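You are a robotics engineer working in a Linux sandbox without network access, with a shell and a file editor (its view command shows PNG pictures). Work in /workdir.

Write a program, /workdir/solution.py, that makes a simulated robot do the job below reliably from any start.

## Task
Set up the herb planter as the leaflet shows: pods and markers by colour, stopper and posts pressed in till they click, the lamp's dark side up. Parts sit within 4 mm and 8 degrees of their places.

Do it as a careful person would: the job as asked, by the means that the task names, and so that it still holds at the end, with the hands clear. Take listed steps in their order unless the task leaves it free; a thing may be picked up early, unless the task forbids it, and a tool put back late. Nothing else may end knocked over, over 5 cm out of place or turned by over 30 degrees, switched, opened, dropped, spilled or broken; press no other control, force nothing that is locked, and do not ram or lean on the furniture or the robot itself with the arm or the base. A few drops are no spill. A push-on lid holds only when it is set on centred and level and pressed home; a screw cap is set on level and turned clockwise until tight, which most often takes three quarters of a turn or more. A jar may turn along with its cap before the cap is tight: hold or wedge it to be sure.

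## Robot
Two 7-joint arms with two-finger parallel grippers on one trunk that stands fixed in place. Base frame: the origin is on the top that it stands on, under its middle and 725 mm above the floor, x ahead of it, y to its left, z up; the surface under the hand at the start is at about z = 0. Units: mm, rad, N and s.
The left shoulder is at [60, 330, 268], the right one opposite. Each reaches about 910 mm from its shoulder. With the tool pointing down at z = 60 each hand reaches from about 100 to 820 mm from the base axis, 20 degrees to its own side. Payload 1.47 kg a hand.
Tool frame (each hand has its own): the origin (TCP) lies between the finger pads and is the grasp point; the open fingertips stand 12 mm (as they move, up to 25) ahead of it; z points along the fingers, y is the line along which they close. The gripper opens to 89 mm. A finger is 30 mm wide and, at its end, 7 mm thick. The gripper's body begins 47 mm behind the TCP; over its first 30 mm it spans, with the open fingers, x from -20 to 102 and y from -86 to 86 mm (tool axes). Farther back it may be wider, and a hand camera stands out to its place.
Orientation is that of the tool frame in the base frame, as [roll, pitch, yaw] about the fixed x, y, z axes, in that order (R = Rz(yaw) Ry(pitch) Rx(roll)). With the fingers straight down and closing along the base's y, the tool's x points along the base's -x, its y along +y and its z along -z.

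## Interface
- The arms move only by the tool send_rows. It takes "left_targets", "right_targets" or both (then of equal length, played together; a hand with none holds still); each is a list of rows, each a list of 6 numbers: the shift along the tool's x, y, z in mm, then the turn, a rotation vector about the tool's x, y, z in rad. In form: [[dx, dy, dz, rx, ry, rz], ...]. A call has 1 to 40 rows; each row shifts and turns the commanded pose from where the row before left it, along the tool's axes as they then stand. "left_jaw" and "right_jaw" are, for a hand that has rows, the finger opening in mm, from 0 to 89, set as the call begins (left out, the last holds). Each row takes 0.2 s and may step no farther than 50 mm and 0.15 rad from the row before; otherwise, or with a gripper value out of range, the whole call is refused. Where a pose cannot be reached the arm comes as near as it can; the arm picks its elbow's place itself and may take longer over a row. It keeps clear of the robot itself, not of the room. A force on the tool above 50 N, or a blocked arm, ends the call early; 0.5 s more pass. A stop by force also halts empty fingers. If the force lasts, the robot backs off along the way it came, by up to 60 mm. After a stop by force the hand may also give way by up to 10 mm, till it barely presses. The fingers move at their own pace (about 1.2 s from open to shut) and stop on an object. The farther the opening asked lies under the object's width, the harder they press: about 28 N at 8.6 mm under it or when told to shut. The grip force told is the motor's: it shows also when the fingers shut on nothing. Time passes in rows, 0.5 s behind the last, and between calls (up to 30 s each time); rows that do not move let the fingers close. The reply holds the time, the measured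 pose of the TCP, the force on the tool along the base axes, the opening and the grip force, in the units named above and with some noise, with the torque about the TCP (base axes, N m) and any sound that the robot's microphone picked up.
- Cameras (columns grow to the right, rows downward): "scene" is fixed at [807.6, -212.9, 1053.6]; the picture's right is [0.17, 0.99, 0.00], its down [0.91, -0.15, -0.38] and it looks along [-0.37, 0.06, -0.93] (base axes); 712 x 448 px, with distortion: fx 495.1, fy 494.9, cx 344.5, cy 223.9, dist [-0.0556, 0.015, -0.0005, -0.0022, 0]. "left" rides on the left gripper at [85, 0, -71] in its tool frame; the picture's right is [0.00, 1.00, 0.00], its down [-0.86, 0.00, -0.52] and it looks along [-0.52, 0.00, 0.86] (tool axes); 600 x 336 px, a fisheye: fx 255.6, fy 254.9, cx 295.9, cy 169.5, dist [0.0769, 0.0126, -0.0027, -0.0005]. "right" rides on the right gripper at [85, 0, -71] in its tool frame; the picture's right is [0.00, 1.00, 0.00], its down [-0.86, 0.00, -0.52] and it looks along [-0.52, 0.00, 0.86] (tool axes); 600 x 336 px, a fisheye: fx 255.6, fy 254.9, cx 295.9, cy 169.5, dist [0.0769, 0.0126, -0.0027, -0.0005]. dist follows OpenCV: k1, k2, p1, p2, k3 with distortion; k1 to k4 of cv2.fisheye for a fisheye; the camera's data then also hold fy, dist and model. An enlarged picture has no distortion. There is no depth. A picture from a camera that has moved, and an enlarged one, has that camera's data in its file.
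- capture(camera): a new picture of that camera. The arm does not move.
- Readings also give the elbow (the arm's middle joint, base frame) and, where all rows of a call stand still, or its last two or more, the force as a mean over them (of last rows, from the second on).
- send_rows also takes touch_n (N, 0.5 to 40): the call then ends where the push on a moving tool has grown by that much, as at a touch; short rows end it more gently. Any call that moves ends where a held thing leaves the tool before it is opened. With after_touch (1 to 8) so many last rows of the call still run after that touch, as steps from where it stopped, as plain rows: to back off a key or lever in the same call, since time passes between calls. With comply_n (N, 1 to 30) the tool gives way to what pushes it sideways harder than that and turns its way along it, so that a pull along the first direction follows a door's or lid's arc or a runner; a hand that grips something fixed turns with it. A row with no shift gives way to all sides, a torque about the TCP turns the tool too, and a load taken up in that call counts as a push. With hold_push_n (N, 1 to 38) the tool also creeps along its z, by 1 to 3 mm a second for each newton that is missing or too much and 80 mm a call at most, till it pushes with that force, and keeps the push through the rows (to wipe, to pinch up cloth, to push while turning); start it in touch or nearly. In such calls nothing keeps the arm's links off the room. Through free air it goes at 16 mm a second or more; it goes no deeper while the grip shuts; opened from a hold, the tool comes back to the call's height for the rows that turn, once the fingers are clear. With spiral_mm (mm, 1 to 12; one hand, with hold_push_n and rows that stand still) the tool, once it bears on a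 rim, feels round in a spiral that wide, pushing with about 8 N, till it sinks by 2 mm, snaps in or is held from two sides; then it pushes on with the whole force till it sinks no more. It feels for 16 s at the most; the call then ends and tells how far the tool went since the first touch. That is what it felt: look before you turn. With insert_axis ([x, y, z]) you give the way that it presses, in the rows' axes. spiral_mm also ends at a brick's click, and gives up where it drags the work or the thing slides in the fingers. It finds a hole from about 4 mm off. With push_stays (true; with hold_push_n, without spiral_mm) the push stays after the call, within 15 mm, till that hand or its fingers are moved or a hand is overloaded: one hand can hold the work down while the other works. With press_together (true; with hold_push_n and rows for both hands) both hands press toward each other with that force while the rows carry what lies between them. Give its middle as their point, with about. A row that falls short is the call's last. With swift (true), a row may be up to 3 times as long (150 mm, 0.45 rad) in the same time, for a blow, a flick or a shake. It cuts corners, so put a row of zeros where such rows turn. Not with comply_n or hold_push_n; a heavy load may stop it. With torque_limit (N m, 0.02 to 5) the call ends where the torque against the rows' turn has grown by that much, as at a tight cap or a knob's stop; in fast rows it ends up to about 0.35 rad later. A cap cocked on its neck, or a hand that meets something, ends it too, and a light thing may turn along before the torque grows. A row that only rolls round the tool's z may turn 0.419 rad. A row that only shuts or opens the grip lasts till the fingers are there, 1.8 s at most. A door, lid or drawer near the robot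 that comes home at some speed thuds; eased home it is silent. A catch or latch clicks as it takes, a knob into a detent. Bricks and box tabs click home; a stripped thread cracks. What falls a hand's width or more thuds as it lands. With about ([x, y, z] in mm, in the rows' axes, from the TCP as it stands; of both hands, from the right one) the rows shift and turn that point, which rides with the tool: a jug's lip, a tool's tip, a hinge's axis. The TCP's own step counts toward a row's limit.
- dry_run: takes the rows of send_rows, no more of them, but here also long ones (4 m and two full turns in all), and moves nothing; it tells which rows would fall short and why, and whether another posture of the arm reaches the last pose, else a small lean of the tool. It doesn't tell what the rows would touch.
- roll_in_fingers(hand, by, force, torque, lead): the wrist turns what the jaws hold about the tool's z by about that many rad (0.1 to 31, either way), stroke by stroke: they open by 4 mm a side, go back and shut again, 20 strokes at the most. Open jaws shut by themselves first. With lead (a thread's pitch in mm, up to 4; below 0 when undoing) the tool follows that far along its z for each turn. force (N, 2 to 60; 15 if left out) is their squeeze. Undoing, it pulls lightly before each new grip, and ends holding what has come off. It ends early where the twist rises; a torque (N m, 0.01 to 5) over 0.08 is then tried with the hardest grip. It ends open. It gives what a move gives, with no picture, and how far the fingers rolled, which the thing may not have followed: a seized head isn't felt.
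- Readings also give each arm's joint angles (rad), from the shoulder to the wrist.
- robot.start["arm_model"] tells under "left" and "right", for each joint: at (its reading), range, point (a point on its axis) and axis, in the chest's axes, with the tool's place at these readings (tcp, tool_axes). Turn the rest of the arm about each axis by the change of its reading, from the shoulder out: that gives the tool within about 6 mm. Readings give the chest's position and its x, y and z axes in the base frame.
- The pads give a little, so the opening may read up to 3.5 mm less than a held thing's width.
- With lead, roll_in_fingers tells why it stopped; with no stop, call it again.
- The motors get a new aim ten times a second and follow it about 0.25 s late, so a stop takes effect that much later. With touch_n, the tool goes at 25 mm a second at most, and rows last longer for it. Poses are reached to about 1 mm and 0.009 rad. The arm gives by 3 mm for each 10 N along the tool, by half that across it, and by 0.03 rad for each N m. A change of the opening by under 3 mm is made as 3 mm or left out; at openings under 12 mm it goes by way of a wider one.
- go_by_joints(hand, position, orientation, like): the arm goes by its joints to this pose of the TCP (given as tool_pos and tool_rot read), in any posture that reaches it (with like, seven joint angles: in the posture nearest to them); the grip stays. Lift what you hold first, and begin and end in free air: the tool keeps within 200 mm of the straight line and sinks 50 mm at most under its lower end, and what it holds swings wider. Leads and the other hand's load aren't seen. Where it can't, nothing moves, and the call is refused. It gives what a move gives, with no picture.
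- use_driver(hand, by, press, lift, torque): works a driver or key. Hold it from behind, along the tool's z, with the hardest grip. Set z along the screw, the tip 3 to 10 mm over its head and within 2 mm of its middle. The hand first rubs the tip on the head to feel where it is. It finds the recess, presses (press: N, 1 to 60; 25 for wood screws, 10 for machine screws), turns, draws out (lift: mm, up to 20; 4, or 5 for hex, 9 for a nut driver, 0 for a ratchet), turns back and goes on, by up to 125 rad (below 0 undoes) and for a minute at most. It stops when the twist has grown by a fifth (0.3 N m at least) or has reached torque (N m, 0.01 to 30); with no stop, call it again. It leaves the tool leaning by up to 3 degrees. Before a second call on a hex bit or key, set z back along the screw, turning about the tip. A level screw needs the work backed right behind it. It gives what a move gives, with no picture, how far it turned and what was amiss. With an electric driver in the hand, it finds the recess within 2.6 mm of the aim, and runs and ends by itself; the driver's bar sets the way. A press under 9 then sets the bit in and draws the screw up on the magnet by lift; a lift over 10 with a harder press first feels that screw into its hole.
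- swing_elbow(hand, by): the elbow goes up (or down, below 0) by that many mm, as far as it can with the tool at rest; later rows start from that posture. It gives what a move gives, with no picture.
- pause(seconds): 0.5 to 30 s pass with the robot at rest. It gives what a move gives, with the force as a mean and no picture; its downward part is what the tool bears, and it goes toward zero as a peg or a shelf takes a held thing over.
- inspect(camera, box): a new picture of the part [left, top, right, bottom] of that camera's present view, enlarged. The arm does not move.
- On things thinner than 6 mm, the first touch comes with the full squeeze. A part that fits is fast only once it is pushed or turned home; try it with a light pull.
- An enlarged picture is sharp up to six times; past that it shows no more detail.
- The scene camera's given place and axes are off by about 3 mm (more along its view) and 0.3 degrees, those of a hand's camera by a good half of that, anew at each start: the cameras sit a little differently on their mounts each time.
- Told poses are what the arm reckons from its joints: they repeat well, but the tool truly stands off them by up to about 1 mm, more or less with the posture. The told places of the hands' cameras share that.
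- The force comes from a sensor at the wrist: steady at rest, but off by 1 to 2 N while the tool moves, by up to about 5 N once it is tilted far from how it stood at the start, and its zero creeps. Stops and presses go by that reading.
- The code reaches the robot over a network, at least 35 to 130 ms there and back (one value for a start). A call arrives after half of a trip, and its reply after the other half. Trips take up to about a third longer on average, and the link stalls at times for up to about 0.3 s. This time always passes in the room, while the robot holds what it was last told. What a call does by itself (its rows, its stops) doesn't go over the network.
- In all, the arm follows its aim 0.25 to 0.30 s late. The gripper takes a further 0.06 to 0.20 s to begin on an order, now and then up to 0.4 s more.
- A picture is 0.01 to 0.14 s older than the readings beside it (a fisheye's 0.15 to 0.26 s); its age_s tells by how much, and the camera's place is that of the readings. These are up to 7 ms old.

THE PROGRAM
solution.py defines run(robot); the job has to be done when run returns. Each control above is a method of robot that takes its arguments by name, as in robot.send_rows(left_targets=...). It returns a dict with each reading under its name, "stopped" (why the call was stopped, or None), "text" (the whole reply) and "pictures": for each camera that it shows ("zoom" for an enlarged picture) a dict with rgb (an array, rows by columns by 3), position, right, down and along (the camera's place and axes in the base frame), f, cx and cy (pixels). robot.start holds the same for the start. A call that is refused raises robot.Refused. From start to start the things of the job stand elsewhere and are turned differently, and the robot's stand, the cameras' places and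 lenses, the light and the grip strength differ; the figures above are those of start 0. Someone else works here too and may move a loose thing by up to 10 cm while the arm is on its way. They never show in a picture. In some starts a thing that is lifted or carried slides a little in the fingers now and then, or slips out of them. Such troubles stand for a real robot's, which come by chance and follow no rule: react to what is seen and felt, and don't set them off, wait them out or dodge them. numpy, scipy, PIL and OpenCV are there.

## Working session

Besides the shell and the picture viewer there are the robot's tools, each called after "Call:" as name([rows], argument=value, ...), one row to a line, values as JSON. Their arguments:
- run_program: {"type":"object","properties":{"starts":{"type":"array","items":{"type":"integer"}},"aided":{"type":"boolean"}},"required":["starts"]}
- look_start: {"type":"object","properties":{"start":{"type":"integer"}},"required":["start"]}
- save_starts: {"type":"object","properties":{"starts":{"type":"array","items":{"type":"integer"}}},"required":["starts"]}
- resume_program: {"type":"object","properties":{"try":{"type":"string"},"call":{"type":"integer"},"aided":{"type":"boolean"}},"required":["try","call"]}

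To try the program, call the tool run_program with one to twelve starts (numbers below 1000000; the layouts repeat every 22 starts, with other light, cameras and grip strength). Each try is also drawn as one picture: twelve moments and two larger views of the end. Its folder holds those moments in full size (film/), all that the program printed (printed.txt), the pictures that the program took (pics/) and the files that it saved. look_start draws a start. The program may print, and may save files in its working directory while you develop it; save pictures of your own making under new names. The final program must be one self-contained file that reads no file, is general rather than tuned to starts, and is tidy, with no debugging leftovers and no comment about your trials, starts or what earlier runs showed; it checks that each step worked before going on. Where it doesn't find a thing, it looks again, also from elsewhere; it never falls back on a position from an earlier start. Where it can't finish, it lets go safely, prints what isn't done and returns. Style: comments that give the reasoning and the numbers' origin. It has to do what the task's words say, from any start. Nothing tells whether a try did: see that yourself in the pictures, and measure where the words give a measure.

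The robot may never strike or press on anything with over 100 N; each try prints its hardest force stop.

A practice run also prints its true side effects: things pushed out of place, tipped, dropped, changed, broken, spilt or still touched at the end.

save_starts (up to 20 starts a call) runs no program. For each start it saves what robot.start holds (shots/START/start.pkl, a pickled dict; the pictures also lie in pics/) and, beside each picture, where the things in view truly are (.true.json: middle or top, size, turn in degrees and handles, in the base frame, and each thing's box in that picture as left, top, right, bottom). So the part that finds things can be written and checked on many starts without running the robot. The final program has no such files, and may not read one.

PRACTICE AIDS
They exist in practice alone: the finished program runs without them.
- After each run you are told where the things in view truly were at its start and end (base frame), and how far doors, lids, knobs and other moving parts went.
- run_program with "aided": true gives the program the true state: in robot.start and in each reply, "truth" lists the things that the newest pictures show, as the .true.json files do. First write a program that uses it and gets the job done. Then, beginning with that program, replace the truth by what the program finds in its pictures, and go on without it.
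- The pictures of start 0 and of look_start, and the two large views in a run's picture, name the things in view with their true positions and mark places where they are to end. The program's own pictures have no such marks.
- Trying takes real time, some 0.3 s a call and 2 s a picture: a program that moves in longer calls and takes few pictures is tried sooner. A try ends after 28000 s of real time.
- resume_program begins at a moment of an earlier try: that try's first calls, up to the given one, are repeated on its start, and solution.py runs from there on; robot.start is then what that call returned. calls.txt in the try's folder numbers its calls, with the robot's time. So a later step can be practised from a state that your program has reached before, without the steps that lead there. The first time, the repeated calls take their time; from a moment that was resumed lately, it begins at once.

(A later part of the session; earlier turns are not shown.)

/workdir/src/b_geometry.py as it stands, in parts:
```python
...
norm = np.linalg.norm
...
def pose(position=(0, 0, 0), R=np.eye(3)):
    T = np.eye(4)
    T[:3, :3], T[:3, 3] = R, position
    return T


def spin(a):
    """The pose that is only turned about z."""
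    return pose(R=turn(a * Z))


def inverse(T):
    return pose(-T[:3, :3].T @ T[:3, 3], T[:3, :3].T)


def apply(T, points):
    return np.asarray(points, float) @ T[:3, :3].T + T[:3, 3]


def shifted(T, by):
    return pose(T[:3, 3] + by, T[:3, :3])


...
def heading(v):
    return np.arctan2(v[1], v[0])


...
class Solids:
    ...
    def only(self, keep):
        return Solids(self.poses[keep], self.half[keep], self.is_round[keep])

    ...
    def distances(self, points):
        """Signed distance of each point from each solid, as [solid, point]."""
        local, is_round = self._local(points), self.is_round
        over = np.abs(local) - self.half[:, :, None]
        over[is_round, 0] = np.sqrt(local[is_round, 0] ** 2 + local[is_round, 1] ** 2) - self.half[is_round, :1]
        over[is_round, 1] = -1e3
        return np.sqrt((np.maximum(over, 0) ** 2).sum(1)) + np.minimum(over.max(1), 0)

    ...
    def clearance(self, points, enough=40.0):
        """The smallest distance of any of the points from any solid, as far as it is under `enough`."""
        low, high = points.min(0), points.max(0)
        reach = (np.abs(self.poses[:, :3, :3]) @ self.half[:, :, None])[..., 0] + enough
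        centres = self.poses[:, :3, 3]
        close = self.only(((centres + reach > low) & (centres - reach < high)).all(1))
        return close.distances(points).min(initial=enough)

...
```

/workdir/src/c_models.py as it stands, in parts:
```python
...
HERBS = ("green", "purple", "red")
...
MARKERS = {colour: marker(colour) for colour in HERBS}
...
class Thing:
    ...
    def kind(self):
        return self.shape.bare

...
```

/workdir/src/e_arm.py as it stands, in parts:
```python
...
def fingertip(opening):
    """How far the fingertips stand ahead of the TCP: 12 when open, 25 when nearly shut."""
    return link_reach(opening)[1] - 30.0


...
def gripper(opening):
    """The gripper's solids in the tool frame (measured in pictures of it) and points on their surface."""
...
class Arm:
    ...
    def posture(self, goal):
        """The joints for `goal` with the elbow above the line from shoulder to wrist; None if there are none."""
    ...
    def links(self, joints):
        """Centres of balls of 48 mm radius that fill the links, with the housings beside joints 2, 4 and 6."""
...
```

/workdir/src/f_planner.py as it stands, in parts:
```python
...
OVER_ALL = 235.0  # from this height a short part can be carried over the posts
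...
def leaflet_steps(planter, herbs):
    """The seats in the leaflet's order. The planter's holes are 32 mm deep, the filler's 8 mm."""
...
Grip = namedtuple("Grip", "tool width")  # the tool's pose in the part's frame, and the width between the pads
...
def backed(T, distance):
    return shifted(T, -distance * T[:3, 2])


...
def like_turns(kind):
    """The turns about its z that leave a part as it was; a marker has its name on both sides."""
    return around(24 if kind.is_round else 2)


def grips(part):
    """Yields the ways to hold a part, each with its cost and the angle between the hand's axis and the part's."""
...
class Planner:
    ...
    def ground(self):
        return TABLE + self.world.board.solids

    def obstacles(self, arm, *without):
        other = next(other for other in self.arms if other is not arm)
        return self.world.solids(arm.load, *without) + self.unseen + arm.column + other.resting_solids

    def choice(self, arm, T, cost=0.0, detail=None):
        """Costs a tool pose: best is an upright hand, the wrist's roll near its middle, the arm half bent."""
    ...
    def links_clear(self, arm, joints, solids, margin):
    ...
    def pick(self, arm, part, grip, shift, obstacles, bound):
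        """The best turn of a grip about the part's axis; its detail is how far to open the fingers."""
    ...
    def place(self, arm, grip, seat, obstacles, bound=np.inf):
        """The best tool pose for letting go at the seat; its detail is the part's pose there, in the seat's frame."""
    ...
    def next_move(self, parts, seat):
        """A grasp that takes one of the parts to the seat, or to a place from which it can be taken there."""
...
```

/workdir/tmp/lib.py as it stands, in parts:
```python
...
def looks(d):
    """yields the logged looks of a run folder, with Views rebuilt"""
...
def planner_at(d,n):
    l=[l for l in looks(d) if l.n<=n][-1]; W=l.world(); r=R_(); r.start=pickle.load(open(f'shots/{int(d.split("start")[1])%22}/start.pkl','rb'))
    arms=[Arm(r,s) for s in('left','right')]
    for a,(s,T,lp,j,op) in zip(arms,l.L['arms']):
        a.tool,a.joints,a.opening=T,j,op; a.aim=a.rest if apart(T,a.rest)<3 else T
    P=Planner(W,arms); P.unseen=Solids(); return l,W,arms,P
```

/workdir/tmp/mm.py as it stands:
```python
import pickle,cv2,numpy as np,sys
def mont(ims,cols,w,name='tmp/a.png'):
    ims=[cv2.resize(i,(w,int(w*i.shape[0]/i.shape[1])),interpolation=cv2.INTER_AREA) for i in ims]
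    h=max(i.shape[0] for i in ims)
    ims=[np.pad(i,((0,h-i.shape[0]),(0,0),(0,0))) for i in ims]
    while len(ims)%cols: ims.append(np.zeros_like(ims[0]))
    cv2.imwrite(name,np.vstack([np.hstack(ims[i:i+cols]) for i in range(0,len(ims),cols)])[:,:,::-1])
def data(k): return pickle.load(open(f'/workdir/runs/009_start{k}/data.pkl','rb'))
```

```bash
cd /workdir && cat src/e_arm.py; cat tmp/lib.py
```

```text
# ---------------------------------------------------------------------------------------- the arms

DOWN = np.diag([1.0, -1.0, -1.0])  # fingers straight down, the hand camera on the +x side

WRIST, WRIST_ASIDE = 247.0, 76.0  # in the arm's model, the wrist's hinge is so far behind the TCP and off its axis
POST_SLIDES = 28.0  # from about 25 N on, a pressed post slides so far through the fingers, up to the palm
Step = namedtuple("Step", "tool joints")


class Trouble(Exception):
    """A step did not work; the job looks again and tries anew."""


def link_reach(opening):
    """A finger rides on two parallel 55 mm links: how far they reach outward and forward."""
    outward = opening / 2 - 9.0
    return outward, np.sqrt(55.0 ** 2 - outward ** 2)


def fingertip(opening):
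    """How far the fingertips stand ahead of the TCP: 12 when open, 25 when nearly shut."""
    return link_reach(opening)[1] - 30.0


@lru_cache(None)
def gripper(opening):
    """The gripper's solids in the tool frame (measured in pictures of it) and points on their surface."""
    pad, tip = opening / 2, fingertip(opening)
    outward, forward = link_reach(opening)
    pivot = np.array([0, 35.0, -91.0])
    joint = pivot + [0, outward, forward]
    knuckle = pivot + turn(-0.38 * X) @ (joint - pivot) * 0.9
    finger = (box((-16, 16), (pad, pad + 7.5), (tip - 40, tip))
              + box((-9, 9), (pad + 7.5, pad + 14), (tip - 40, tip - 8))
              + box((-14, 14), (pad + 4, pad + 18), (tip - 54, tip - 40))
              + bar(joint, [0, pad + 11, tip - 46], 12, 7.5)
              + bar(knuckle - 0.2 * (joint - knuckle), joint, 7, 7.5) + bar(pivot, knuckle, 7, 7))
    fingers = finger + finger.moved(spin(np.pi))
    body = (box((-24, 30), (-52, 52), (-75, -47)) + box((-35, 36), (-51, 51), (-150, -75))
            + box((-57, -35), (-25, 25), (-122, -82)))
    camera = box((75, 109), (-13, 13), (-101, -67)) + bar([35, 0, -122], [85, 0, -88], 7, 6)
    points = np.vstack(fingers.surfaces(8) + (body + camera).surfaces(13))
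    return fingers + body, points[points[:, 2] > -125]


class Arm:
    """One arm: its readings, a model that foretells its posture, and moves given as poses."""

    def __init__(self, robot, side):
        self.robot, self.side = robot, side
        model = robot.start["arm_model"][side]
        chest = np.array(robot.start["chest position"])
        self.at, self.range = np.array(model["at"]), np.array(model["range"])
        self.points, self.axes = np.array(model["point"]) + chest, unit(np.array(model["axis"]))
        self.tool_at = pose(model["tcp"] + chest, np.array(model["tool_axes"]).T)
        self.shoulder = self.points[0]
        self.limbs = [complex(z, x) for x, _, z in np.diff(self.forward(np.zeros(7))[1][[0, 3, 4]], axis=0)]
        self.mount_error = np.eye(4)  # how the camera truly sits, against where it is said to sit
        self.load, self.load_pose = None, None  # the part in the fingers, and its pose in the tool frame
        self.clicks = 0  # how many it has heard
        self.read(robot.start)
        self.aim = self.tool  # the commanded pose, from which the next rows count
        self.idle_force = self.force  # what the sensor last read in free air
        self.camera = inverse(self.tool) @ camera_pose(robot.start["pictures"][side])
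        # Out to the side, the hand hides nothing from the scene camera and clears the leaflet (270 mm high).
        outward = np.sign(self.shoulder[1])
        self.rest = pose([380, 560 * outward, 380], turn(0.3 * outward * Z) @ DOWN)
        self.column = cylinder(66, 0, 215, *self.shoulder[:2])
        # The robot will not let its arms come closer to each other than about 40 mm.
        self.resting_solids = self.solids(self.posture(self.rest), self.rest, radius=85)

    def read(self, reply):
        side = self.side
        roll, pitch, yaw = reply[side + "_tool_rot"]
        self.tool = pose(reply[side + "_tool_pos"], turn(yaw * Z) @ turn(pitch * Y) @ turn(roll * X))
        self.joints = np.array(reply[side + "_joint angles"])
        self.force = np.array(reply[side + "_contact_force"])
        self.opening, self.squeeze = reply[side + "_grip_width"], reply[side + "_grip_force"]
        self.clicks += len(re.findall("heard:.*(snap|click)", reply["text"]))
        if self.load:
            self.load.pose = self.tool @ self.load_pose

    def forward(self, joints):
        """The tool's pose, and each joint's point and axis, for these joint angles."""
        R, t, points, axes = np.eye(3), np.zeros(3), [], []
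        for point, axis, change in zip(self.points, self.axes, joints - self.at):
            points.append(R @ point + t)
            axes.append(R @ axis)
            R = R @ turn(axis * change)
            t = points[-1] - R @ point
        return pose(t, R) @ self.tool_at, np.array(points), np.array(axes)

    def follow(self, joints, goal):
        """The joints at `goal`, reached as the arm does it, by the least joint motion; None if out of reach."""
        for _ in range(30):
            T, points, axes = self.forward(joints)
            # Lengths are scaled by 300 mm so that they weigh about as much as angles.
            error = np.r_[(goal[:3, 3] - T[:3, 3]) / 300, rotvec(goal[:3, :3] @ T[:3, :3].T)]
            if norm(error) < 0.01:
                return joints if self.in_range(joints, 0.04) and joints[3] > 0.5 else None
            J = np.r_[np.cross(axes, T[:3, 3] - points).T / 300, axes.T]
            step = J.T @ np.linalg.solve(J @ J.T + 1e-3 * np.eye(6), error)
            joints = joints + step * min(1.0, 0.5 / np.abs(step).max())
        return None

    def in_range(self, joints, margin):
        return ((joints > self.range[:, 0] + margin) & (joints < self.range[:, 1] - margin)).all()

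    def posture(self, goal):
        """The joints for `goal` with the elbow above the line from shoulder to wrist; None if there are none."""
        (upper, fore), fingers = self.limbs, goal[:3, 2]
        behind = goal[:3, 3] - WRIST * fingers - self.shoulder
        hinge = unit(np.cross(Z, behind))
        for _ in range(4):  # the wrist's place and the direction of its hinge depend on each other
            wrist = behind + WRIST_ASIDE * unit(np.cross(hinge, fingers))
            target = complex(wrist[2], norm(wrist[:2]))  # height + i * radius, in the arm's upright plane
            stretch = (abs(target) ** 2 - abs(upper) ** 2 - abs(fore) ** 2) / (2 * abs(upper * fore))
            elbow = np.arccos(np.clip(stretch, -1, 1)) + np.angle(upper / fore)
            lift = np.angle(target / (upper + fore * np.exp(1j * elbow)))
            outward = unit(wrist * [1, 1, 0])
            forearm, level = np.cos(lift + elbow) * Z + np.sin(lift + elbow) * outward, np.cross(Z, outward)
            bend = np.cross(forearm, fingers)
            hinge = unit(np.sign(bend @ hinge) * bend + 0.1 * level)  # the hinge of a straight wrist stays level
        if stretch > 0.96 or target.imag < 200:  # nearly stretched or folded, the arm gets slow and inexact
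            return None
        sense = self.axes[0][2]  # the two arms' rolling joints count in opposite senses
        joints = np.array([sense * heading(wrist), lift, 0, elbow, sense * angle_about(forearm, level, hinge),
                           angle_about(hinge, forearm, fingers), 0])
        joints[6] = sense * angle_about(fingers, self.forward(joints)[0][:3, 0], goal[:3, 0])
        joints = self.follow(joints, goal)
        return joints if joints is not None and self.in_range(joints, 0.2) and abs(joints[2]) < 0.5 else None

    def links(self, joints):
        """Centres of balls of 48 mm radius that fill the links, with the housings beside joints 2, 4 and 6."""
        T, p, a = self.forward(joints)
        share = np.linspace(0, 1, 6)[:, None]
        forearm_end = p[4] + a[4] * ((p[3] - p[4]) @ a[4])
        upper, fore = p[1] + share * (p[2] - p[1]), p[4] + share * (forearm_end - p[4])
        wrist = T[:3, 3] - np.array([[160], [205], [250]]) * T[:3, 2]
        housings = [middle + side * out for side in (-1, 1) for middle, out in
                    ((upper[1], 55 * a[1]), (p[3], 55 * a[3]), (fore[4], 40 * a[3]), (p[5], 40 * a[5]))]
        return np.vstack([upper[1:], fore, wrist, housings])

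    def solids(self, joints, tool, radius=50):
        balls = [cylinder(radius, z - 0.9 * radius, z + 0.9 * radius, x, y) for x, y, z in self.links(joints)]
        return sum(balls, self.column + gripper(round(self.opening))[0].moved(tool))

    def send(self, path, jaw=None, **options):
        """Plays a list of poses as rows, 40 to a call, and returns the last reply."""
        path = [T for A, B in zip([self.aim, *path], path) for T in between(A, B, 49, 0.149)]
        for first in range(0, len(path), 40):
            poses = path[first:first + 40]
            steps = [inverse(A) @ B for A, B in zip([self.aim, *poses], poses)]
            options[self.side + "_targets"] = [np.r_[T[:3, 3], rotvec(T[:3, :3])].round(6).tolist() for T in steps]
            if jaw is not None:
                options[self.side + "_jaw"] = float(jaw)
            reply = self.robot.send_rows(**options)
            self.read(reply)
            fell_short = "out of reach" in reply["text"]
            self.aim = self.tool if reply["stopped"] or fell_short else poses[-1]
            if fell_short:
                raise Trouble(f"the {self.side} hand fell short of its aim")
            if reply["stopped"]:
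                break
        return reply

    def move(self, goal, jaw=None, step=30, **options):
        return self.send(between(self.aim, goal, step), jaw, **options)

    def set_fingers(self, opening):
        self.send([self.aim], opening)

    def settle(self, goal, points):
        """The joints stick, which leaves the tool up to 1 mm off. Nudges it till these points of it are in place."""
        for _ in range(3):
            if norm(apply(goal, points) - apply(self.tool, points), axis=1).max() < 0.55:
                break
            self.move(goal @ inverse(self.tool) @ self.aim)

    @property
    def push(self):
        return self.force - self.idle_force

    def nudge(self, up):
        """Under load the arm bends outward, which would jam a part or drag the planter; so the aim gives way."""
        return self.move(shifted(self.aim, 0.2 * self.push * [1, 1, 0] + up * Z))

    def press_till_click(self):
        """A push fit takes up to 35 N. The arm gives by 0.3 mm for each newton, and stops at 50 N."""
        clicks, start = self.clicks, self.tool
        for _ in range(36):
            if self.clicks > clicks or norm(self.push) > 42 or apart(self.tool, start) > POST_SLIDES + 3:
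                break
            if self.nudge(-min(2, 0.3 * (45 - self.push[2])))["stopped"]:
                break
            log('   nudge', self.tool[:3, 3], self.push)  #DEV
        self.ease_off()

    def ease_off(self):
        """Takes the push away, so that the arm does not spring when the fingers open."""
        for _ in range(12):
            if self.push[2] < 2 and norm(self.push[:2]) < 2:
                break
            self.nudge(np.clip(0.3 * self.push[2], 0, 3))
            log('   ease', self.tool[:3, 3], self.push)  #DEV
        self.aim = self.tool

    def feel_for_hole(self):
        self.send([self.aim] * 2, hold_push_n=8, spiral_mm=4, insert_axis=(-self.aim[2, :3]).tolist())
        self.aim = self.tool
        self.ease_off()

    def shaft(self, T, joints):
        """Steps straight up from pose T, as far as the arm gets or there can be need."""
        steps = []
        while joints is not None and not (steps and T[2, 3] > 470):
            steps.append(Step(T, joints))
            T = shifted(T, 35 * Z)
            joints = self.follow(joints, T)
        return steps

    def across(self, first, last):
        """Steps of about a row's length from one step to another, in which all joints turn evenly."""
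        coarse = [self.forward(joints)[0] for joints in np.linspace(first.joints, last.joints, 5)]
        length = max(max(apart(A, B) / 44, norm(rotvec(A[:3, :3].T @ B[:3, :3])) / 0.13)
                     for A, B in zip(coarse, coarse[1:]))
        inner = np.linspace(first.joints, last.joints, int(4 * length) + 2)[1:-1]
        return [Step(self.forward(joints)[0], joints) for joints in inner] + [last]

    def keeps_posture(self, joints, steps):
        """Whether rows along the steps, in which the arm picks its own joint angles, stay close to theirs."""
        for step in steps:
            joints = self.follow(joints, step.tool)
            if joints is None or np.abs(joints - step.joints).max() > (0.6 if self.load else 0.1):
                return False
        return True

    def go_by_joints(self, steps):
        """Goes to the last of the steps by the joints; where the robot refuses that, in two halves."""
        tool, joints = steps[-1]
        angles = [np.arctan2(tool[2, 1], tool[2, 2]), np.arctan2(-tool[2, 0], norm(tool[:2, 0])), heading(tool[:, 0])]
        try:
            reply = self.robot.go_by_joints(hand=self.side, position=tool[:3, 3].tolist(),
                                            orientation=[float(a) for a in angles], like=joints.tolist())
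        except self.robot.Refused:
            log('refused', len(steps), tool[:3, 3], joints)  #DEV
            if len(steps) == 1:
                raise
            self.go_by_joints(steps[:len(steps) // 2])
            return self.go_by_joints(steps[len(steps) // 2:])
        self.read(reply)
        self.aim = self.tool if reply["stopped"] else tool
        self.expect_free(reply)

    def expect_free(self, reply):
        if reply["stopped"]:
            raise Trouble(f"the {self.side} hand was stopped on its way")

    def travel(self, rise, across, descent, jaw=None):
        """Goes up, across and down. Rows are gentler on a load, but going by the joints sets the posture right."""
        rows = rise[1:] + across + descent[1:]
        if not self.keeps_posture(rise[-1].joints, across + descent):
            self.expect_free(self.send([step.tool for step in rise], jaw))
            # Over a dozen steps the joints' way is straight enough for the robot to take it as it is.
            for first in range(0, len(across), 12):
                self.go_by_joints(across[first:first + 12])
            rows = descent[1:]
        if rows:
            self.expect_free(self.send([step.tool for step in rows], jaw))
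        goal = descent[-1].tool
        if apart(self.tool, goal) > 3:  # after a stop the robot's aim can differ from the one kept here
            self.aim = self.tool
            self.expect_free(self.move(goal))
        self.aim, self.idle_force = goal, self.force


import sys,glob,pickle,time
sys.path.insert(0,'/workdir/tmp')
from mm import *
for _f in sorted(glob.glob('/workdir/src/[a-z]_*.py')): exec(compile(open(_f).read(),_f,'exec'),globals())
np.set_printoptions(precision=2,suppress=True,linewidth=160)
def shape_of(n):
    w=n.split()
    if 'pod' in w: return PODS[w[0]]
    if 'marker' in w: return MARKERS[w[0]]
    return dict(planter=PLANTER,basket=BASKET,dome=DOME,lamp=LAMP,stopper=STOPPER,post=POST)[w[-1]]
def true_pose(t): return pose(list(t['centre'][:2])+[t['foot_top_z'][0] if 'foot_top_z' in t else 12],turn(np.radians(t.get('yaw',0))*Z))
def draw(view,items,others=Solids(),crop=None,scale=1):
    im=np.ascontiguousarray(view.image.clip(0,255).astype(np.uint8))
    im=cv2.resize(im,None,fx=scale,fy=scale,interpolation=cv2.INTER_CUBIC)
    for sh,T in items:
        p,a,o,c,n=view.offsets(sh,T,others,1.5)
        for uv,oo,cc in zip(view.pixels(p),o,c):
            g=cc*np.exp(-.5*(oo/1.5/n)**2)
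            cv2.circle(im,tuple((((uv+.5)*scale-.5)*16).astype(int)),20,(0,255,255) if g>.5 else (255,0,255),-1,cv2.LINE_AA,4)
    if crop is not None:
        u,v=(view.pixels(crop[0])*scale).astype(int); r=int(crop[1]/view.pixel_size(crop[0])*scale)
        im=cv2.getRectSubPix(im,(2*r,2*r),(float(u),float(v)))
    return im
sys.path.insert(0,'/workdir/dev'); import cam0
class FView(View):
    def __init__(s,p,*a): View.__init__(s,p,*a); s.p=dict(p)
    def pixels(s,P):
        s.p.update(position=s.eye,right=s.camera[:3,0],down=s.camera[:3,1],along=s.camera[:3,2]); return cam0.project(s.p,P)
def tune(make,params,cases,freedom,iters=4,reach=2.0):
    """cases: list of [views,pose,others]; joint fit of shape params"""
    names=list(params); p=np.array([params[n] for n in names],float)
    for it in range(iters):
        sh=make(**dict(zip(names,p))); dP=[]
        for i in range(len(p)):
            for e in (1e-4,-1e-4):
                q=p.copy(); q[i]+=e; s2=make(**dict(zip(names,q)))
                if s2.edges.shape==sh.edges.shape: break
            dP.append((s2.edges[:,0]-sh.edges[:,0])/e)
        dP=np.array(dP); H=np.eye(len(p))*.3; g=np.zeros(len(p)); sh_=[]
        for c in cases:
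            f=Fit(sh,c[1],c[0],c[2],freedom,reach=3); c[1]=T=f.pose; sh_.append(f.share); A=[];b=[];w=[]
            for v in c[0]:
                P,a,o,cl,n=v.offsets(sh,T,c[2],reach)
                if not len(P): continue
                idx=norm(apply(inverse(T),P)[:,None]-sh.edges[None,:,0],axis=2).argmin(1)
                A.append(np.c_[np.einsum('pnj,nj->np',dP[:,idx],a@T[:3,:3]),a,np.cross(P-apply(T,sh.middle),a)]);b.append(o);w.append(cl/n**2/(1+(o/1.2)**2)**2/4)
            if not A: continue
            A,b,w=map(np.concatenate,(A,b,w)); M=(A.T*w)@A; r=A.T@(w*b); m=len(p)
            K=M[:m,m:]@np.linalg.inv(M[m:,m:]+np.diag(1/np.array(freedom)**2)); H+=M[:m,:m]-K@M[m:,:m]; g+=r[:m]-K@r[m:]
        p+=np.linalg.solve(H,g)
    print(sh.name,len(cases),'share',np.round(np.percentile(sh_,[0,50,100]),2),' '.join(f'{n}={v:.2f}±{s:.2f}' for n,v,s in zip(names,p,np.sqrt(np.diag(np.linalg.inv(H))))))
    return sh
import json
def loadpic(f):
    j=json.load(open(f[:-4]+'.json')); j['rgb']=cv2.imread(f)[:,:,::-1]; return j
def undist(p):
    K=np.array([[p['f'],0,p['cx']],[0,p['fy'],p['cy']],[0,0,1]]); K2=K.copy(); K2[1,1]=p['f']
    q=dict(p); q['rgb']=cv2.undistort(np.ascontiguousarray(p['rgb']),K,np.array(p['dist']),None,K2); return q
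def report(W,truth):
    out=[]; left=list(W.parts)
    for t in truth:
        if t['name']=='herb planter': continue
        c=[p for p in left if p.kind is shape_of(t['name'])]
        p=min(c,key=lambda p:norm(p.middle-t['centre']),default=None)
        if p is None or norm(p.middle-t['centre'])>25: out.append(f"MISSED {t['name']} {t['centre']} tilt {t['tilt']}"); continue
        left.remove(p); e=norm(p.middle-t['centre'])
        if e>4 or abs(np.degrees(p.tilt)-t['tilt'])>5 or p.share<.65: out.append(f"{p.kind.name} e{e:.0f} tilt {np.degrees(p.tilt):.0f}/{t['tilt']} s{p.share:.2f}/{p.samples}")
    return '; '.join(out+[f"extra {p.kind.name} {apply(inverse(W.board.pose),p.middle).round()} t{p.tilt:.1f} s{p.share:.2f}/{p.samples}" for p in left])
def wire(im,view,solids,col=(0,0,255),scale=1):
    for T,h,r in zip(solids.poses,solids.half,solids.is_round):
        base=radial(around(24),1) if r else np.array([[1,1,0],[1,-1,0],[-1,-1,0],[-1,1,0]])
        lo,hi=[(view.pixels(apply(T,(base+z*Z)*h))*scale*16).clip(-1e6,1e6).astype(np.int32) for z in(-1,1)]
        cv2.polylines(im,[lo,hi]+([] if r else list(np.stack([lo,hi],1))),True,col,1,cv2.LINE_AA,4)
    return im
def why(P,a,T,op):
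    pts=gripper(round(max(op,a.opening)))[1]
    if a.load: pts=np.vstack([pts,apply(a.load_pose,a.load.kind.points)])
    S=P.obstacles(a)+P.ground(); S2=S.only(norm(S.poses[:,:2,3]-a.shoulder[:2],axis=1)>1)
    for nm,sh in (('up',a.shaft(a.aim,a.joints)),('down',a.shaft(T,a.posture(T)))):
        print('     ',nm,' '.join(f'{s.tool[2,3]:.0f}:{S.clearance(apply(s.tool,pts)):.0f}/{S2.clearance(a.links(s.joints),99)-48:.0f}/{s.joints[1]:.1f}' for s in sh))
def looks(d):
    """yields the logged looks of a run folder, with Views rebuilt"""
    import os
    calls=[l.split() for l in open(d+'/calls.log')]
    ns=[int(c[0]) for c in calls if c[2]=='inspect']; fs=sorted(glob.glob(d+'/pics/*zoom.png'),key=lambda f:int(os.path.basename(f).split('_')[0]))
    pic=dict(zip(ns,fs)); f=open(d+'/looks.pkl','rb'); out=[]
    while True:
        try: out.append(Look(pickle.load(f),pic))
        except EOFError: return out
SH={s.name:s for s in [PLANTER,BOARD,LEAFLET,*KIT]}
def undump(t): return Thing(SH[t[0]].with_holder if t[1] else SH[t[0]],t[2])
class Look:
    def __init__(s,L,pic): s.L,s.pic,s.tag,s.n=L,pic,L['tag'],L['views'][0][0]; s.fits=[undump(t) for t in L['fits']]; s.truth=L['truth']
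    def views(s):
        out=[]
        for n,cam,rs in s.L['views']:
            v=View(loadpic(s.pic[n]),np.eye(4),Solids(**rs)); v.camera=cam; out.append(v)
        return out
    def world(s):
        t=[undump(x) for x in s.L['things']]; W=World(*t[:3],s.L['table']); W.parts=t[3:]; W.empty_holders=[Seat(next(k for k in KIT if k.name==a),W.board,b,c) for a,b,c in s.L['holders']] if isinstance(s.L['holders'],list) else []; return W
class R_: pass
def planner_at(d,n):
    l=[l for l in looks(d) if l.n<=n][-1]; W=l.world(); r=R_(); r.start=pickle.load(open(f'shots/{int(d.split("start")[1])%22}/start.pkl','rb'))
    arms=[Arm(r,s) for s in('left','right')]
    for a,(s,T,lp,j,op) in zip(arms,l.L['arms']):
        a.tool,a.joints,a.opening=T,j,op; a.aim=a.rest if apart(T,a.rest)<3 else T
    P=Planner(W,arms); P.unseen=Solids(); return l,W,arms,P
```

```bash
cd /workdir && cut -c1-260 runs/027_start160/log.txt | head -60; ls runs/027_start160
```

```text
25 34s calib left [ 0.79 0.07 -2.89] [0.95 0.97 0.97] T[-0. 0.4 0. ] tilt 0/0 dyaw 0.0
41 56s calib right [ 0.54 -1.18 0.49] [0.92 0.92 0.9 ] T[1. 0.3 0. ] tilt 0/0 dyaw 0.0
53 60s survey dome e4 tilt 11/0; post [ 309. -117. 79.] t0.0 [-1.44 1.95 1.86]
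53 60s leaflet ['green', 'purple', 'red']
53 60s ===== basket
53 60s plan right 0.85 [ 440.19 -292.17 59.44] [ 0. 0. -1.] 62 direct
58 84s measure basket s0.90/103 moved [ 0.31 -0.14 -0. ] T[ 1.5 -0.3 -0. ] tilt 0/0
62 89s last s0.85/85 [-0.35 -0.45 0.14]
63 91s grip 43.90 28.10 [-0.3 -0.1 0.3]
67 95s load s0.76/90 change 0.49 was T[0.4 0.1 0.2] tilt 0/0 now T[ 0.4 -0. 0.3] tilt 1/0
68 95s planter s0.91/148 [ 0.01 0.08 -0.05] T[1. 0.4 0. ] tilt 0/0 dyaw -0.0
71 101s down 10.07 9.64 False [ 0.1 -0.1 0.6] T[ 0.7 -0.4 -0.2] tilt 0/1
73 102s planter s0.95/105 [0.18 0.37 0.53] T[1.2 0.7 0.5] tilt 0/0 dyaw -0.1
77 106s check s0.88/72 [0.14 0.49 0.01] 0.00 T[ 2.1 -0.3 0.7] tilt 0/0
77 106s ===== basket
77 106s plan right 1.14 [ 776.86 -312.36 58.98] [ 0.26 -0.01 -0.97] 62 direct
80 111s measure basket s0.91/110 moved [ 0.24 -0.44 0. ] T[ 1.6 0.1 -0. ] tilt 0/0
84 116s last s0.84/110 [-0.7 0.46 0.22]
85 118s grip 43.90 28.20 [ 0.2 0. -0.1]
89 123s load s0.72/104 change 0.66 was T[1.2 0.2 0. ] tilt 0/0 now T[ 0.9 -0.1 0.4] tilt 0/0
90 123s planter s0.95/165 [ 0.12 0.11 -0.2 ] T[1.3 0.8 0.3] tilt 0/0 dyaw 0.0
92 127s down 13.66 13.57 False [-0.1 -0.1 -0.3] T[ 0.9 0.2 -0.1] tilt 0/0
94 128s planter s0.94/130 [ 0.15 -0.03 -0.16] T[1.4 0.8 0.2] tilt 0/0 dyaw 0.1
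98 132s check s0.90/76 [-0.75 -0.06 0.07] 0.00 T[0.8 0.3 0.2] tilt 0/0
98 132s ===== basket
98 132s plan right 1.77 [ 808.93 -410.37 45.64] [ 0.5 -0.07 -0.87] 62 direct
101 137s measure basket s0.95/110 moved [ 3.7 -1.6 3.71] T[ 4.3 -0.9 3.7] tilt 10/0
109 146s measure basket s0.90/220 moved [-3.01 0.75 -1.32] T[ 1.3 -0.2 2.4] tilt 2/0
109 146s plan right 1.77 [ 809.61 -411.01 48.02] [ 0.5 -0.06 -0.87] 62 direct
113 152s measure basket s0.91/302 moved [ 0.01 0.16 -0.18] T[1.3 0. 2.2] tilt 1/0
120 160s last s0.86/110 [ 0.1 -0.04 -0.49]
121 162s grip 43.20 27.80 [-0.1 -0.3 -0.4]
124 165s POSTURE [ 0.49 -0.06 -0.01 2.45 0.56 0.29 -0.81] [-0.12 0.74 0.02 1.41 0.01 0.48 -0.05]
124 165s >> heard: thud|stopped (right hand): the held thing left the tool; the commanded pose is now the measured one
124 165s TROUBLE the right hand was stopped on its way
138 171s again dome e4 tilt 11/0; post [ 309. -117. 79.] t0.0
138 171s ===== basket
150 200s measure basket s0.89/141 moved [ 1.13 -0.19 1.99] T[ 1.9 -0. 1.6] tilt 90/90
150 200s shove inf None
150 200s TROUBLE the basket cannot be taken from where it was found
163 209s again dome e4 tilt 11/0; post [ 309. -117. 79.] t0.0
163 209s ===== basket
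175 227s measure basket s0.87/142 moved [-0.13 0.04 0.46] T[1.8 0. 2.1] tilt 89/90
175 227s shove inf None
175 227s TROUBLE the basket cannot be taken from where it was found
188 236s again dome e4 tilt 11/0; post [ 309. -117. 79.] t0.0
188 236s ===== basket
200 255s measure basket s0.89/142 moved [ 0.39 -0.07 -0.74] T[ 2.2 -0.1 1.4] tilt 89/90
200 255s shove inf None
200 255s TROUBLE the basket cannot be taken from where it was found
213 263s again dome e4 tilt 11/0; post [ 309. -117. 79.] t0.0
213 263s ===== basket
225 279s measure basket s0.91/142 moved [-0.29 0.17 0.58] T[1.9 0.1 2. ] tilt 90/90
225 279s shove inf None
225 279s TROUBLE the basket cannot be taken from where it was found
238 288s again dome e4 tilt 11/0; post [ 309. -117. 79.] t0.0
238 288s ===== basket
250 306s measure basket s0.92/141 moved [-0.12 -0.1 -0.14] T[1.8 0. 1.8] tilt 88/90
250 306s shove inf None
250 306s TROUBLE the basket cannot be taken from where it was found
calls.log
calls.txt
film
film.png
log.txt
looks.pkl
pics
printed.txt
solution.py
```

```bash
cd /workdir && cat tmp/d5.py; python3 tmp/d5.py 027_160 2>&1 | tail -20; grep -n "TRUTH MOVED" runs/027_start160/log.txt | head; sed -n 120,126p runs/027_start160/calls.log | cut -c1-250
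```

```text
from lib import *
ims=[]
for a in sys.argv[1:]:
    d='runs/'+a.replace('_','_start'); l=[l for l in looks(d) if l.tag=='measure'][-1]; P=planner_at(d,l.n)[3]; W=P.world
    f=l.fits[0]; p=min(W.parts,key=lambda p:norm(p.middle-f.middle)); p.pose=f.pose
    seat=[s for s in leaflet_steps(W.planter,HERBS) if s.kind is p.kind and not any(apart(q.pose,s.pose)<3 for q in W.parts)][0]
    m=P.next_move([p],seat); print(a,p.kind.name,m.cost,m.arm and (m.detail.grip.width,m.detail.seat is seat,m.tool[:3,2]))
    if not m.arm: t0=time.time(); c=P.shove(p); print('  shove',c.cost,c.detail,time.time()-t0)
    v=[x for x in looks(d) if x.tag=='again'][-1].views()[1:]; v=max(v,key=lambda v:v.border(p.middle)); ims.append(draw(v,[(p.kind,p.pose)],crop=(p.middle,130)))
mont(ims,3,400,'tmp/o.png')
027_160 basket inf None
  shove inf None 0.01887655258178711
120 160.0 inspect {'camera': 'right', 'box': [214, 152, 375, 318]} 
121 161.5 send_rows {'right_targets': 1, 'right_jaw': 32.0} 
122 162.7 send_rows {'right_targets': 3} 
123 164.3 send_rows {'right_targets': 3} 
124 165.1 go_by_joints {'hand': 'right', 'position': [507.44, -101.89, 178.33], 'orientation': [3.14, -0.52, 0.79], 'like': [0.49, -0.06, -0.01, 2.45, 0.56, 0.29, -0.81]} heard: thud|stopped (right hand): the held thing left the tool; the commanded p
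125 166.2 pause {'seconds': 0.6} 
126 167.6 send_rows {'right_targets': 1, 'right_jaw': 54.0} 
```

```bash
cd /workdir && grep -n "red marker" runs/027_start161/log.txt | head -3; awk '/===== red marker/{f=1} f' runs/027_start161/log.txt | cut -c1-260 | head -30; echo; echo ------; grep -n -B12 -m1 "TROUBLE" runs/027_start163/log.txt | cut -c1-260; echo -----;  grep -n -B5 -A6 -m1 "TROUBLE" runs/027_start168/log.txt | cut -c1-260
```

```text
119:376 475s ===== red marker
121:379 479s measure red marker s0.74/85 moved [-1.14 1. 0. ] T[-0.1 1.1 0. ] tilt 0/0 dyaw -0.4
125:388 490s TROUBLE the red marker did not come up
376 475s ===== red marker
376 475s plan left 0.29 [459.06 267.1 98.67] [-0. -0. -1.] 24 direct
379 479s measure red marker s0.74/85 moved [-1.14 1. 0. ] T[-0.1 1.1 0. ] tilt 0/0 dyaw -0.4
386 487s last s0.71/80 [ 0.08 -0.48 -0.01]
387 488s grip 5.90 27.20 [-0.3 0.4 0.6]
388 490s >> stopped in row 3 (left hand): the held thing left the tool; the commanded pose is now the measured one
388 490s TROUBLE the red marker did not come up
403 496s again post [386. 167. 79.] t0.0
403 496s ===== red marker
413 510s measure red marker s0.88/113 moved [-0.99 0.38 0. ] T[-0.7 -0.2 0. ] tilt 0/0 dyaw -0.1
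413 510s plan left 0.33 [458.31 267.85 98.68] [-0. 0. -1.] 24 direct
416 513s measure red marker s0.81/162 moved [ 0.07 -0.01 -0. ] T[-0.6 -0.2 0. ] tilt 0/0 dyaw 0.6
423 520s last s0.67/69 [ 0.4 -0.38 -0.01]
424 522s grip 5.90 27.10 [-0.4 0.1 0.5]
427 527s >> stopped in row 11 (left hand): the held thing left the tool; the commanded pose is now the measured one
427 527s TROUBLE the left hand was stopped on its way
441 532s again post [386. 167. 79.] t0.0
441 532s ===== red marker
449 547s measure red marker s0.92/155 moved [-0.5 0.53 0.17] T[-0.6 -0.3 0.2] tilt 90/90 dyaw -0.1
449 547s plan left 0.52 [497.27 192.33 37.76] [-0. 0.01 -1. ] 24 STAGE
452 555s measure red marker s0.92/232 moved [0.09 0.02 0.03] T[-0.5 -0.3 0.2] tilt 90/90 dyaw -0.1
459 563s last s0.91/77 [ 0.21 -0.24 -0.28]
460 564s grip 5.90 27.30 [-0.4 0.7 0.4]
461 566s TROUBLE no way to put the red marker down
473 570s again post [386. 167. 79.] t0.0
473 570s ===== red marker
473 570s TROUBLE no way to put the red marker down
484 572s again post [386. 167. 79.] t0.0
484 572s ===== red marker
484 572s TROUBLE no way to put the red marker down

------
23-102 139s planter s0.89/142 [-0.06 -0.15 0.1 ] T[-1.1 1.3 0.1] tilt 0/0 dyaw -0.1
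24-106 143s check s0.89/76 [ 0.28 -0.75 0.03] 0.01 T[-0.7 -0.3 0.1] tilt 0/0
25-106 143s ===== basket
26-115 154s measure basket s0.85/178 moved [ 0.7 -0.73 1.23] T[-0.4 -0. 0.9] tilt 90/90
27-115 154s plan right 1.44 [ 368.1 -309.39 45.39] [-0. -0. -1.] 62 STAGE
28-120 177s measure basket s0.87/249 moved [ 0.02 0.11 -0.27] T[-0.4 0.1 0.6] tilt 90/90
29-125 183s last s0.93/70 [-0.29 0.05 -0.28]
30-126 185s grip 43.60 27.70 [-0.3 -0.3 0.4]
31-132 193s load s0.98/50 change 0.34 was T[-0.2 0.5 0.3] tilt 90/90 now T[-0.4 0.3 0.3] tilt 90/90
32-134 196s down 0.00 0.77 True [-0.2 0.3 0.8] T[-0.2 0.4 0.8] tilt 90/90
33-146 216s noroute left [ 1.2 0.28 0.07 1.93 -0.02 0.93 0.76] [ 218.47 -175.51 147. ] [ 207.42 -140.27 141.42] [ 0.09 -0.28 -0.96] [ 1.27 0.03 0. 2.38 -0. 0.43 -1.87]
34-147 216s nr
35:147 216s TROUBLE no free path for the left hand
-----
10-68 109s plan right 0.73 [ 341.03 -520.13 51.54] [ 0.11 0.32 -0.94] 62 direct
11-73 119s measure basket s0.83/330 moved [-0.04 -0.02 -0.11] T[-0.1 -0. 0.5] tilt 20/20
12-80 127s last s0.74/110 [ 0.16 0.41 -0.01]
13-81 128s grip 42.90 28.30 [-0.4 -0.2 0.7]
14-83 132s >> stopped in row 4 (right hand): the held thing left the tool; the commanded pose is now the measured one
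15:83 132s TROUBLE the right hand was stopped on its way
16-96 136s again post [385. 50. 79.] t0.0
17-96 136s ===== basket
18-107 158s measure basket s0.81/220 moved [0.5 0.13 0.01] T[ 0.2 -0. 0. ] tilt 0/0
19-107 158s plan right 0.78 [ 462.47 -517.01 52.91] [-0. 0.11 -0.99] 62 direct
20-113 170s measure basket s0.85/220 moved [-0.07 0.06 0.14] T[ 0.3 -0.2 0.5] tilt 21/21
21-113 170s plan right 0.78 [ 462.38 -516.96 53.05] [-0. 0.11 -0.99] 62 direct
```

```bash
cd /workdir && cat > tmp/d6.py <<'E'
from lib import *
d='runs/027_start161'
l,W,arms,P=planner_at(d,473)
print(l.tag,l.n)
a=arms[0]; print(l.L['arms'][0][2], a.opening, a.tool)
p=[p for p in W.parts if p.kind is MARKERS['red']][0]; print(p.pose)
a.load=p; a.load_pose=l.L['arms'][0][2]
l0,W0,arms0,P0=planner_at(d,452); p0=[p for p in W0.parts if p.kind is MARKERS['red']][0]; p0.pose=l0.fits[0].pose
seat=[s for s in leaflet_steps(W0.planter,HERBS) if s.kind is p.kind][0]
m=P0.next_move([p0],seat); print(m.cost,m.detail.seat.pose,m.detail.seat.depth,m.detail.grip.tool)
g=Grip(inverse(a.load_pose),6); print(g.tool)
s=m.detail.seat
for gg in (m.detail.grip,g):
  for t in (0,np.pi):
    T=s.pose@spin(t)@gg.tool; pts=gripper(16)[1]
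    print(T[:3,3],T[:3,2],P.ground().clearance(apply(T,pts)+2*(pts[:,2:]>0)*Z,5), P.choice(a,T).cost)
  print(P.place(a,gg,s,P.obstacles(a)).cost)
E
python3 tmp/d6.py; awk '/134 196s/{f=1} f' runs/027_start163/log.txt | cut -c1-260 | head -20; sed -n 134,150p runs/027_start163/calls.log | cut -c1-200
```

```text
again 464
[[ -0.    -0.01   1.   -12.05]
 [  1.    -0.     0.     0.  ]
 [  0.     1.     0.01  21.99]
 [  0.     0.     0.     1.  ]] 5.9 [[  0.96   0.29  -0.   379.6 ]
 [  0.29  -0.96  -0.   559.4 ]
 [ -0.    -0.    -1.   380.5 ]
 [  0.     0.     0.     1.  ]]
[[  0.29  -0.01   0.96 368.01]
 [ -0.96  -0.     0.29 555.87]
 [ -0.    -1.    -0.01 358.54]
 [  0.     0.     0.     1.  ]]
0.5192009084072955 [[  0.5   -0.     0.87 505.53]
 [  0.87   0.    -0.5  407.56]
 [ -0.     1.     0.     3.  ]
 [  0.     0.     0.     1.  ]] 0.0 [[  0.     1.     0.    -0.  ]
 [  0.    -0.     1.   -22.45]
 [  1.     0.    -0.    11.96]
 [  0.     0.     0.     1.  ]]
[[ -0.     1.     0.    -0.  ]
 [ -0.01  -0.     1.   -22.06]
 [  1.     0.     0.01  11.94]
 [  0.     0.     0.     1.  ]]
[515.89 401.58 -19.45] [-0.  0.  1.] -99.70033088528466 inf
[515.89 401.58  25.45] [-0. -0. -1.] 2.4587818805423183 0.0021347801133459205
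0.0021347801133459205
[515.87 401.59 -19.06] [ 0. -0.  1.] -99.34317101142952 inf
[515.87 401.59  25.06] [ 0. -0. -1.] 1.9824800019483888 0.003763314976599317
inf
134 196s down 0.00 0.77 True [-0.2 0.3 0.8] T[-0.2 0.4 0.8] tilt 90/90
146 216s noroute left [ 1.2 0.28 0.07 1.93 -0.02 0.93 0.76] [ 218.47 -175.51 147. ] [ 207.42 -140.27 141.42] [ 0.09 -0.28 -0.96] [ 1.27 0.03 0. 2.38 -0. 0.43 -1.87]
147 216s nr
147 216s TROUBLE no free path for the left hand
149 220s POSTURE [ 0.25 -0.03 0.03 1.88 -0.01 1.29 0.19] [ 0.6 -0.03 -0.31 1.88 -0.02 1.29 0.2 ]
160 222s again dome e2 tilt 12/22; post [ 307. -116. 79.] t0.0
160 222s ===== basket
166 235s noroute left [ 1.2 0.28 0.07 1.92 -0.02 0.94 0.76] [ 218.47 -175.51 147. ] [ 207.42 -140.27 141.42] [ 0.09 -0.28 -0.96] [ 1.27 0.03 0. 2.38 -0. 0.43 -1.35]
167 235s nr
167 235s TROUBLE no free path for the left hand
169 239s POSTURE [ 0.25 -0.03 0.03 1.88 -0.01 1.29 0.19] [ 0.6 -0.03 -0.31 1.88 -0.02 1.29 0.2 ]
180 242s again dome e2 tilt 12/22; post [ 307. -116. 79.] t0.0
180 242s ===== basket
186 252s noroute left [ 1.2 0.28 0.07 1.92 -0.03 0.94 0.76] [ 218.47 -175.51 147. ] [ 218.47 -175.51 147. ] [ 0. 0. -1.] [ 1.27 0.28 0. 1.92 -0. 0.94 -1.87]
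187 252s nr
187 252s TROUBLE no free path for the left hand
189 256s POSTURE [ 0.25 -0.03 0.04 1.88 -0.01 1.29 0.19] [ 0.6 -0.03 -0.31 1.89 -0.02 1.29 0.2 ]
200 258s again dome e2 tilt 12/22; post [ 307. -116. 79.] t0.0
200 258s ===== basket
206 270s noroute left [ 1.19 0.28 0.08 1.92 -0.03 0.94 0.77] [ 218.47 -175.51 147. ] [ 203.44 -127.58 184.41] [ 0.09 -0.28 -0.96] [ 1.27 -0.09 0. 2.38 0. 0.55 -1.87]
134 195.9 send_rows {'touch_n': 3, 'right_targets': 8} stopped in row 3 (right hand): the force on the tool changed by as much as was asked; the commanded pose now lies on the row's line, as far along
135 197.1 pause {'seconds': 0.6} 
136 198.1 send_rows {'right_targets': 1, 'right_jaw': 53.0} 
137 199.5 send_rows {'right_targets': 4} 
138 201.0 send_rows {'right_targets': 4} 
139 204.3 go_by_joints {'hand': 'right', 'position': [409.71, -480.78, 352.04], 'orientation': [3.14, 0.07, -0.33], 'like': [-0.41, -0.26, 0.01, 1.95, -0.01, 1.53, -0.07]} 
140 206.1 go_by_joints {'hand': 'right', 'position': [380.0, -560.0, 380.0], 'orientation': [3.14, -0.0, -0.3], 'like': [-0.62, -0.27, 0.0, 1.88, 0.0, 1.53, -0.32]} 
141 208.0 send_rows {'left_targets': 1, 'left_jaw': 80.0} 
142 209.9 go_by_joints {'hand': 'left', 'position': [489.63, 143.95, 394.73], 'orientation': [-3.14, -0.0, -0.15], 'like': [0.42, -0.01, -0.01, 1.57, -0.0, 1.58, 0.26]} 
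143 212.4 go_by_joints {'hand': 'left', 'position': [218.47, -175.51, 392.0], 'orientation': [3.14, -0.0, -0.52], 'like': [1.27, 0.21, -0.0, 1.31, -0.0, 1.62, 0.74]} 
144 215.2 send_rows {'left_targets': 7, 'left_jaw': 80.0} 
145 216.4 pause {'seconds': 0.6} 
146 216.4 inspect {'camera': 'left', 'box': [226, 66, 365, 203]} 
147 216.4 inspect {'camera': 'scene', 'box': [0, 0, 711, 447]} 
148 217.9 send_rows {'left_targets': 2} 
149 219.9 go_by_joints {'hand': 'left', 'position': [512.41, 200.15, 293.93], 'orientation': [-3.13, -0.0, -0.09], 'like': [0.25, -0.03, 0.03, 1.88, -0.01, 1.29, 0.19]} 
150 222.1 go_by_joints {'hand': 'left', 'position': [380.0, 560.0, 380.0], 'orientation': [3.14, -0.0, 0.3], 'like': [-0.62, -0.27, 0.0, 1.88, -0.0, 1.53, -0.32]} 
```

```bash
cd /workdir && cat > tmp/d6.py <<'E'
from lib import *
d='runs/027_start160'
l=[l for l in looks(d) if l.tag=='measure'][-1]; _,W,arms,P=planner_at(d,l.n)
f=l.fits[0]; p=min(W.parts,key=lambda p:norm(p.middle-f.middle)); p.pose=f.pose; print(p.pose, p.kind.size)
a=arms[1]; obs=P.obstacles(a,p)
for grip,cost,lean in grips(p):
    level=heading(p.pose[2,:2])
    out=[]
    for t in like_turns(p.kind):
        T=p.pose@spin(level+t)@grip.tool; c=P.choice(a,T)
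        if c.arm:
            j=a.posture(T); top=shifted(T,(OVER_ALL-T[2,3])*Z)
            out.append(f'{t:.1f}:c{c.cost:.1f}{"P" if j is not None else "-"}{"T" if a.posture(top) is not None else "-"}g{P.ground().clearance(apply(T,gripper(grip.width+9)[1]),50):.0f}') if j is not None else None
    pk=P.pick(a,p,grip,0*X,obs,12)
    if out and cost in (0,0.6): print(grip.width,round(cost,2),round(lean,2),pk.cost,out)
E
python3 tmp/d6.py
```

```text
[[   0.29    0.02    0.96  882.7 ]
 [   0.95    0.07   -0.29 -420.68]
 [  -0.07    1.      0.     23.99]
 [   0.      0.      0.      1.  ]] [44. 44. 44.]
44 0.0 2.36 inf ['0.0:c2.1PTg-3', '0.5:c2.3P-g-8']
44 0.0 2.36 inf ['3.1:c1.4PTg7', '3.4:c1.4PTg-2', '3.7:c1.6PTg-8']
44 0.0 2.62 inf ['0.5:c2.6PTg-30']
44 0.0 2.62 inf ['3.4:c1.9PTg-2', '3.7:c2.1PTg-9']
```

```bash
cd /workdir && cat >> tmp/d6.py <<'E'
print(a.range)
for grip,cost,lean in grips(p):
    if cost==0 and lean>2:
        for t in (0,np.pi):
            T=p.pose@spin(level+t)@grip.tool
            if T[2,2]>-.1: continue
            adv=fingertip(44)-fingertip(53)
            print(round(lean,2),round(t,1),T[:3,3],T[:3,0],[a.posture(backed(T,x)) for x in(-adv,0,75)],a.posture(shifted(T,(OVER_ALL-T[2,3])*Z)),P.ground().clearance(apply(T,gripper(53)[1]),50))
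E
python3 tmp/d6.py
```

```text
[[   0.29    0.02    0.96  882.7 ]
 [   0.95    0.07   -0.29 -420.68]
 [  -0.07    1.      0.     23.99]
 [   0.      0.      0.      1.  ]] [44. 44. 44.]
44 0.0 2.36 inf ['0.0:c2.1PTg-3', '0.5:c2.3P-g-8']
44 0.0 2.36 inf ['3.1:c1.4PTg7', '3.4:c1.4PTg-2', '3.7:c1.6PTg-8']
44 0.0 2.62 inf ['0.5:c2.6PTg-30']
44 0.0 2.62 inf ['3.4:c1.9PTg-2', '3.7:c2.1PTg-9']
[[-3.05  3.05]
 [-2.02  2.06]
 [-3.05  3.05]
 [-0.05  3.16]
 [-3.05  3.05]
 [-1.66  3.11]
 [-3.05  3.05]]
2.09 0 [ 908.75 -428.6    35.76] [-0.83  0.25 -0.5 ] [None, None, array([-0.08,  1.11, -0.01,  0.89, -0.16,  0.62, -2.83])] None 8.571190726869219
2.09 3.1 [ 908.75 -428.6    35.76] [ 0.83 -0.25  0.5 ] [None, None, array([-0.08,  1.11, -0.01,  0.89, -0.16,  0.62,  0.31])] None 8.571190726869204
2.36 0 [ 906.09 -427.79   33.61] [-0.67  0.2  -0.71] [array([-0.09,  1.36, -0.06,  0.78, -0.4 ,  0.25, -2.58]), array([-0.09,  1.35, -0.06,  0.8 , -0.4 ,  0.24, -2.58]), array([-0.03,  0.98, -0.14,  1.32, -0.56,  0.08, -2.37])] [-0.08  1.   -0.02  0.86 -0.26  0.52 -2.76] -3.3054314306587833
2.36 3.1 [ 906.09 -427.79   33.61] [ 0.67 -0.2   0.71] [array([-0.09,  1.36, -0.06,  0.78, -0.4 ,  0.24,  0.56]), array([-0.09,  1.35, -0.06,  0.8 , -0.4 ,  0.24,  0.56]), array([-0.03,  0.98, -0.14,  1.32, -0.56,  0.08,  0.77])] [-0.09  1.   -0.02  0.86 -0.26  0.52  0.38] 6.66121370739009
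2.62 0 [ 904.06 -427.17   30.82] [-0.47  0.14 -0.87] [None, None, array([ 0.09,  1.09, -0.07,  1.42,  0.64, -0.45,  2.79])] None -30.626828669954847
2.62 3.1 [ 904.06 -427.17   30.82] [ 0.47 -0.14  0.87] [None, None, array([ 0.09,  1.09, -0.07,  1.42,  0.64, -0.45, -0.35])] None 5.94318266708342
2.88 0 [ 902.79 -426.79   27.57] [-0.24  0.07 -0.97] [None, None, None] [ 0.09  1.08 -0.13  1.09  0.8  -0.4   2.58] -60.82792359059468
2.88 3.1 [ 902.79 -426.79   27.57] [ 0.24 -0.07  0.97] [None, None, array([ 0.03,  1.29, -0.01,  1.34,  0.43, -0.83, -0.2 ])] [ 0.09  1.08 -0.13  1.09  0.8  -0.4  -0.56] -6.72313823199724
```

```bash
cd /workdir && cat >> tmp/d6.py <<'E'
print('---')
for grip,cost,lean in grips(p):
    if cost==0 and abs(lean-2.36)<.01:
        T=p.pose@spin(level+np.pi)@grip.tool
        if T[2,2]>-.1 or T[2,0]<0: continue
        print([obs.clearance(apply(backed(T,x),gripper(53)[1]),50) for x in (0,75)],[P.links_clear(a,a.posture(backed(T,x)),obs+P.ground(),14) for x in (0,75)], [a.posture(backed(T,x)) for x in(-2,20,45,60,75)])
E
python3 tmp/d6.py | sed -n '/---/,$p'
```

```text
---
[np.float64(50.0), np.float64(50.0)] [np.False_, np.True_] [array([-0.09,  1.36, -0.05,  0.77, -0.39,  0.25,  0.56]), array([-0.08,  1.22, -0.08,  0.99, -0.47,  0.18,  0.64]), array([-0.07,  1.1 , -0.1 ,  1.16, -0.52,  0.12,  0.71]), array([-0.05,  1.04, -0.12,  1.25, -0.54,  0.1 ,  0.75]), array([-0.03,  0.98, -0.14,  1.32, -0.56,  0.08,  0.77])]
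```

```bash
cd /workdir && cat >> tmp/d6.py <<'E'
        L=a.links(a.posture(T)); S=obs+P.ground(); S=S.only(norm(S.poses[:, :2, 3] - a.shoulder[:2], axis=1) > 1); D=S.distances(L); i,j=np.unravel_index(D.argmin(),D.shape); print(D.min(),L[j],j,S.poses[i,:3,3],S.half[i])
E
python3 tmp/d6.py | sed -n '/---/,$p'; python3 tmp/d5.py 027_160 >/dev/null
```

```text
---
[np.float64(50.0), np.float64(50.0)] [np.False_, np.True_] [array([-0.09,  1.36, -0.05,  0.77, -0.39,  0.25,  0.56]), array([-0.08,  1.22, -0.08,  0.99, -0.47,  0.18,  0.64]), array([-0.07,  1.1 , -0.1 ,  1.16, -0.52,  0.12,  0.71]), array([-0.05,  1.04, -0.12,  1.25, -0.54,  0.1 ,  0.75]), array([-0.03,  0.98, -0.14,  1.32, -0.56,  0.08,  0.77])]
30.62756415645931 [ 173.89 -340.74  294.23] 1 [ 366.72 -420.62  133.74] [210.  149.5   1. ]
```

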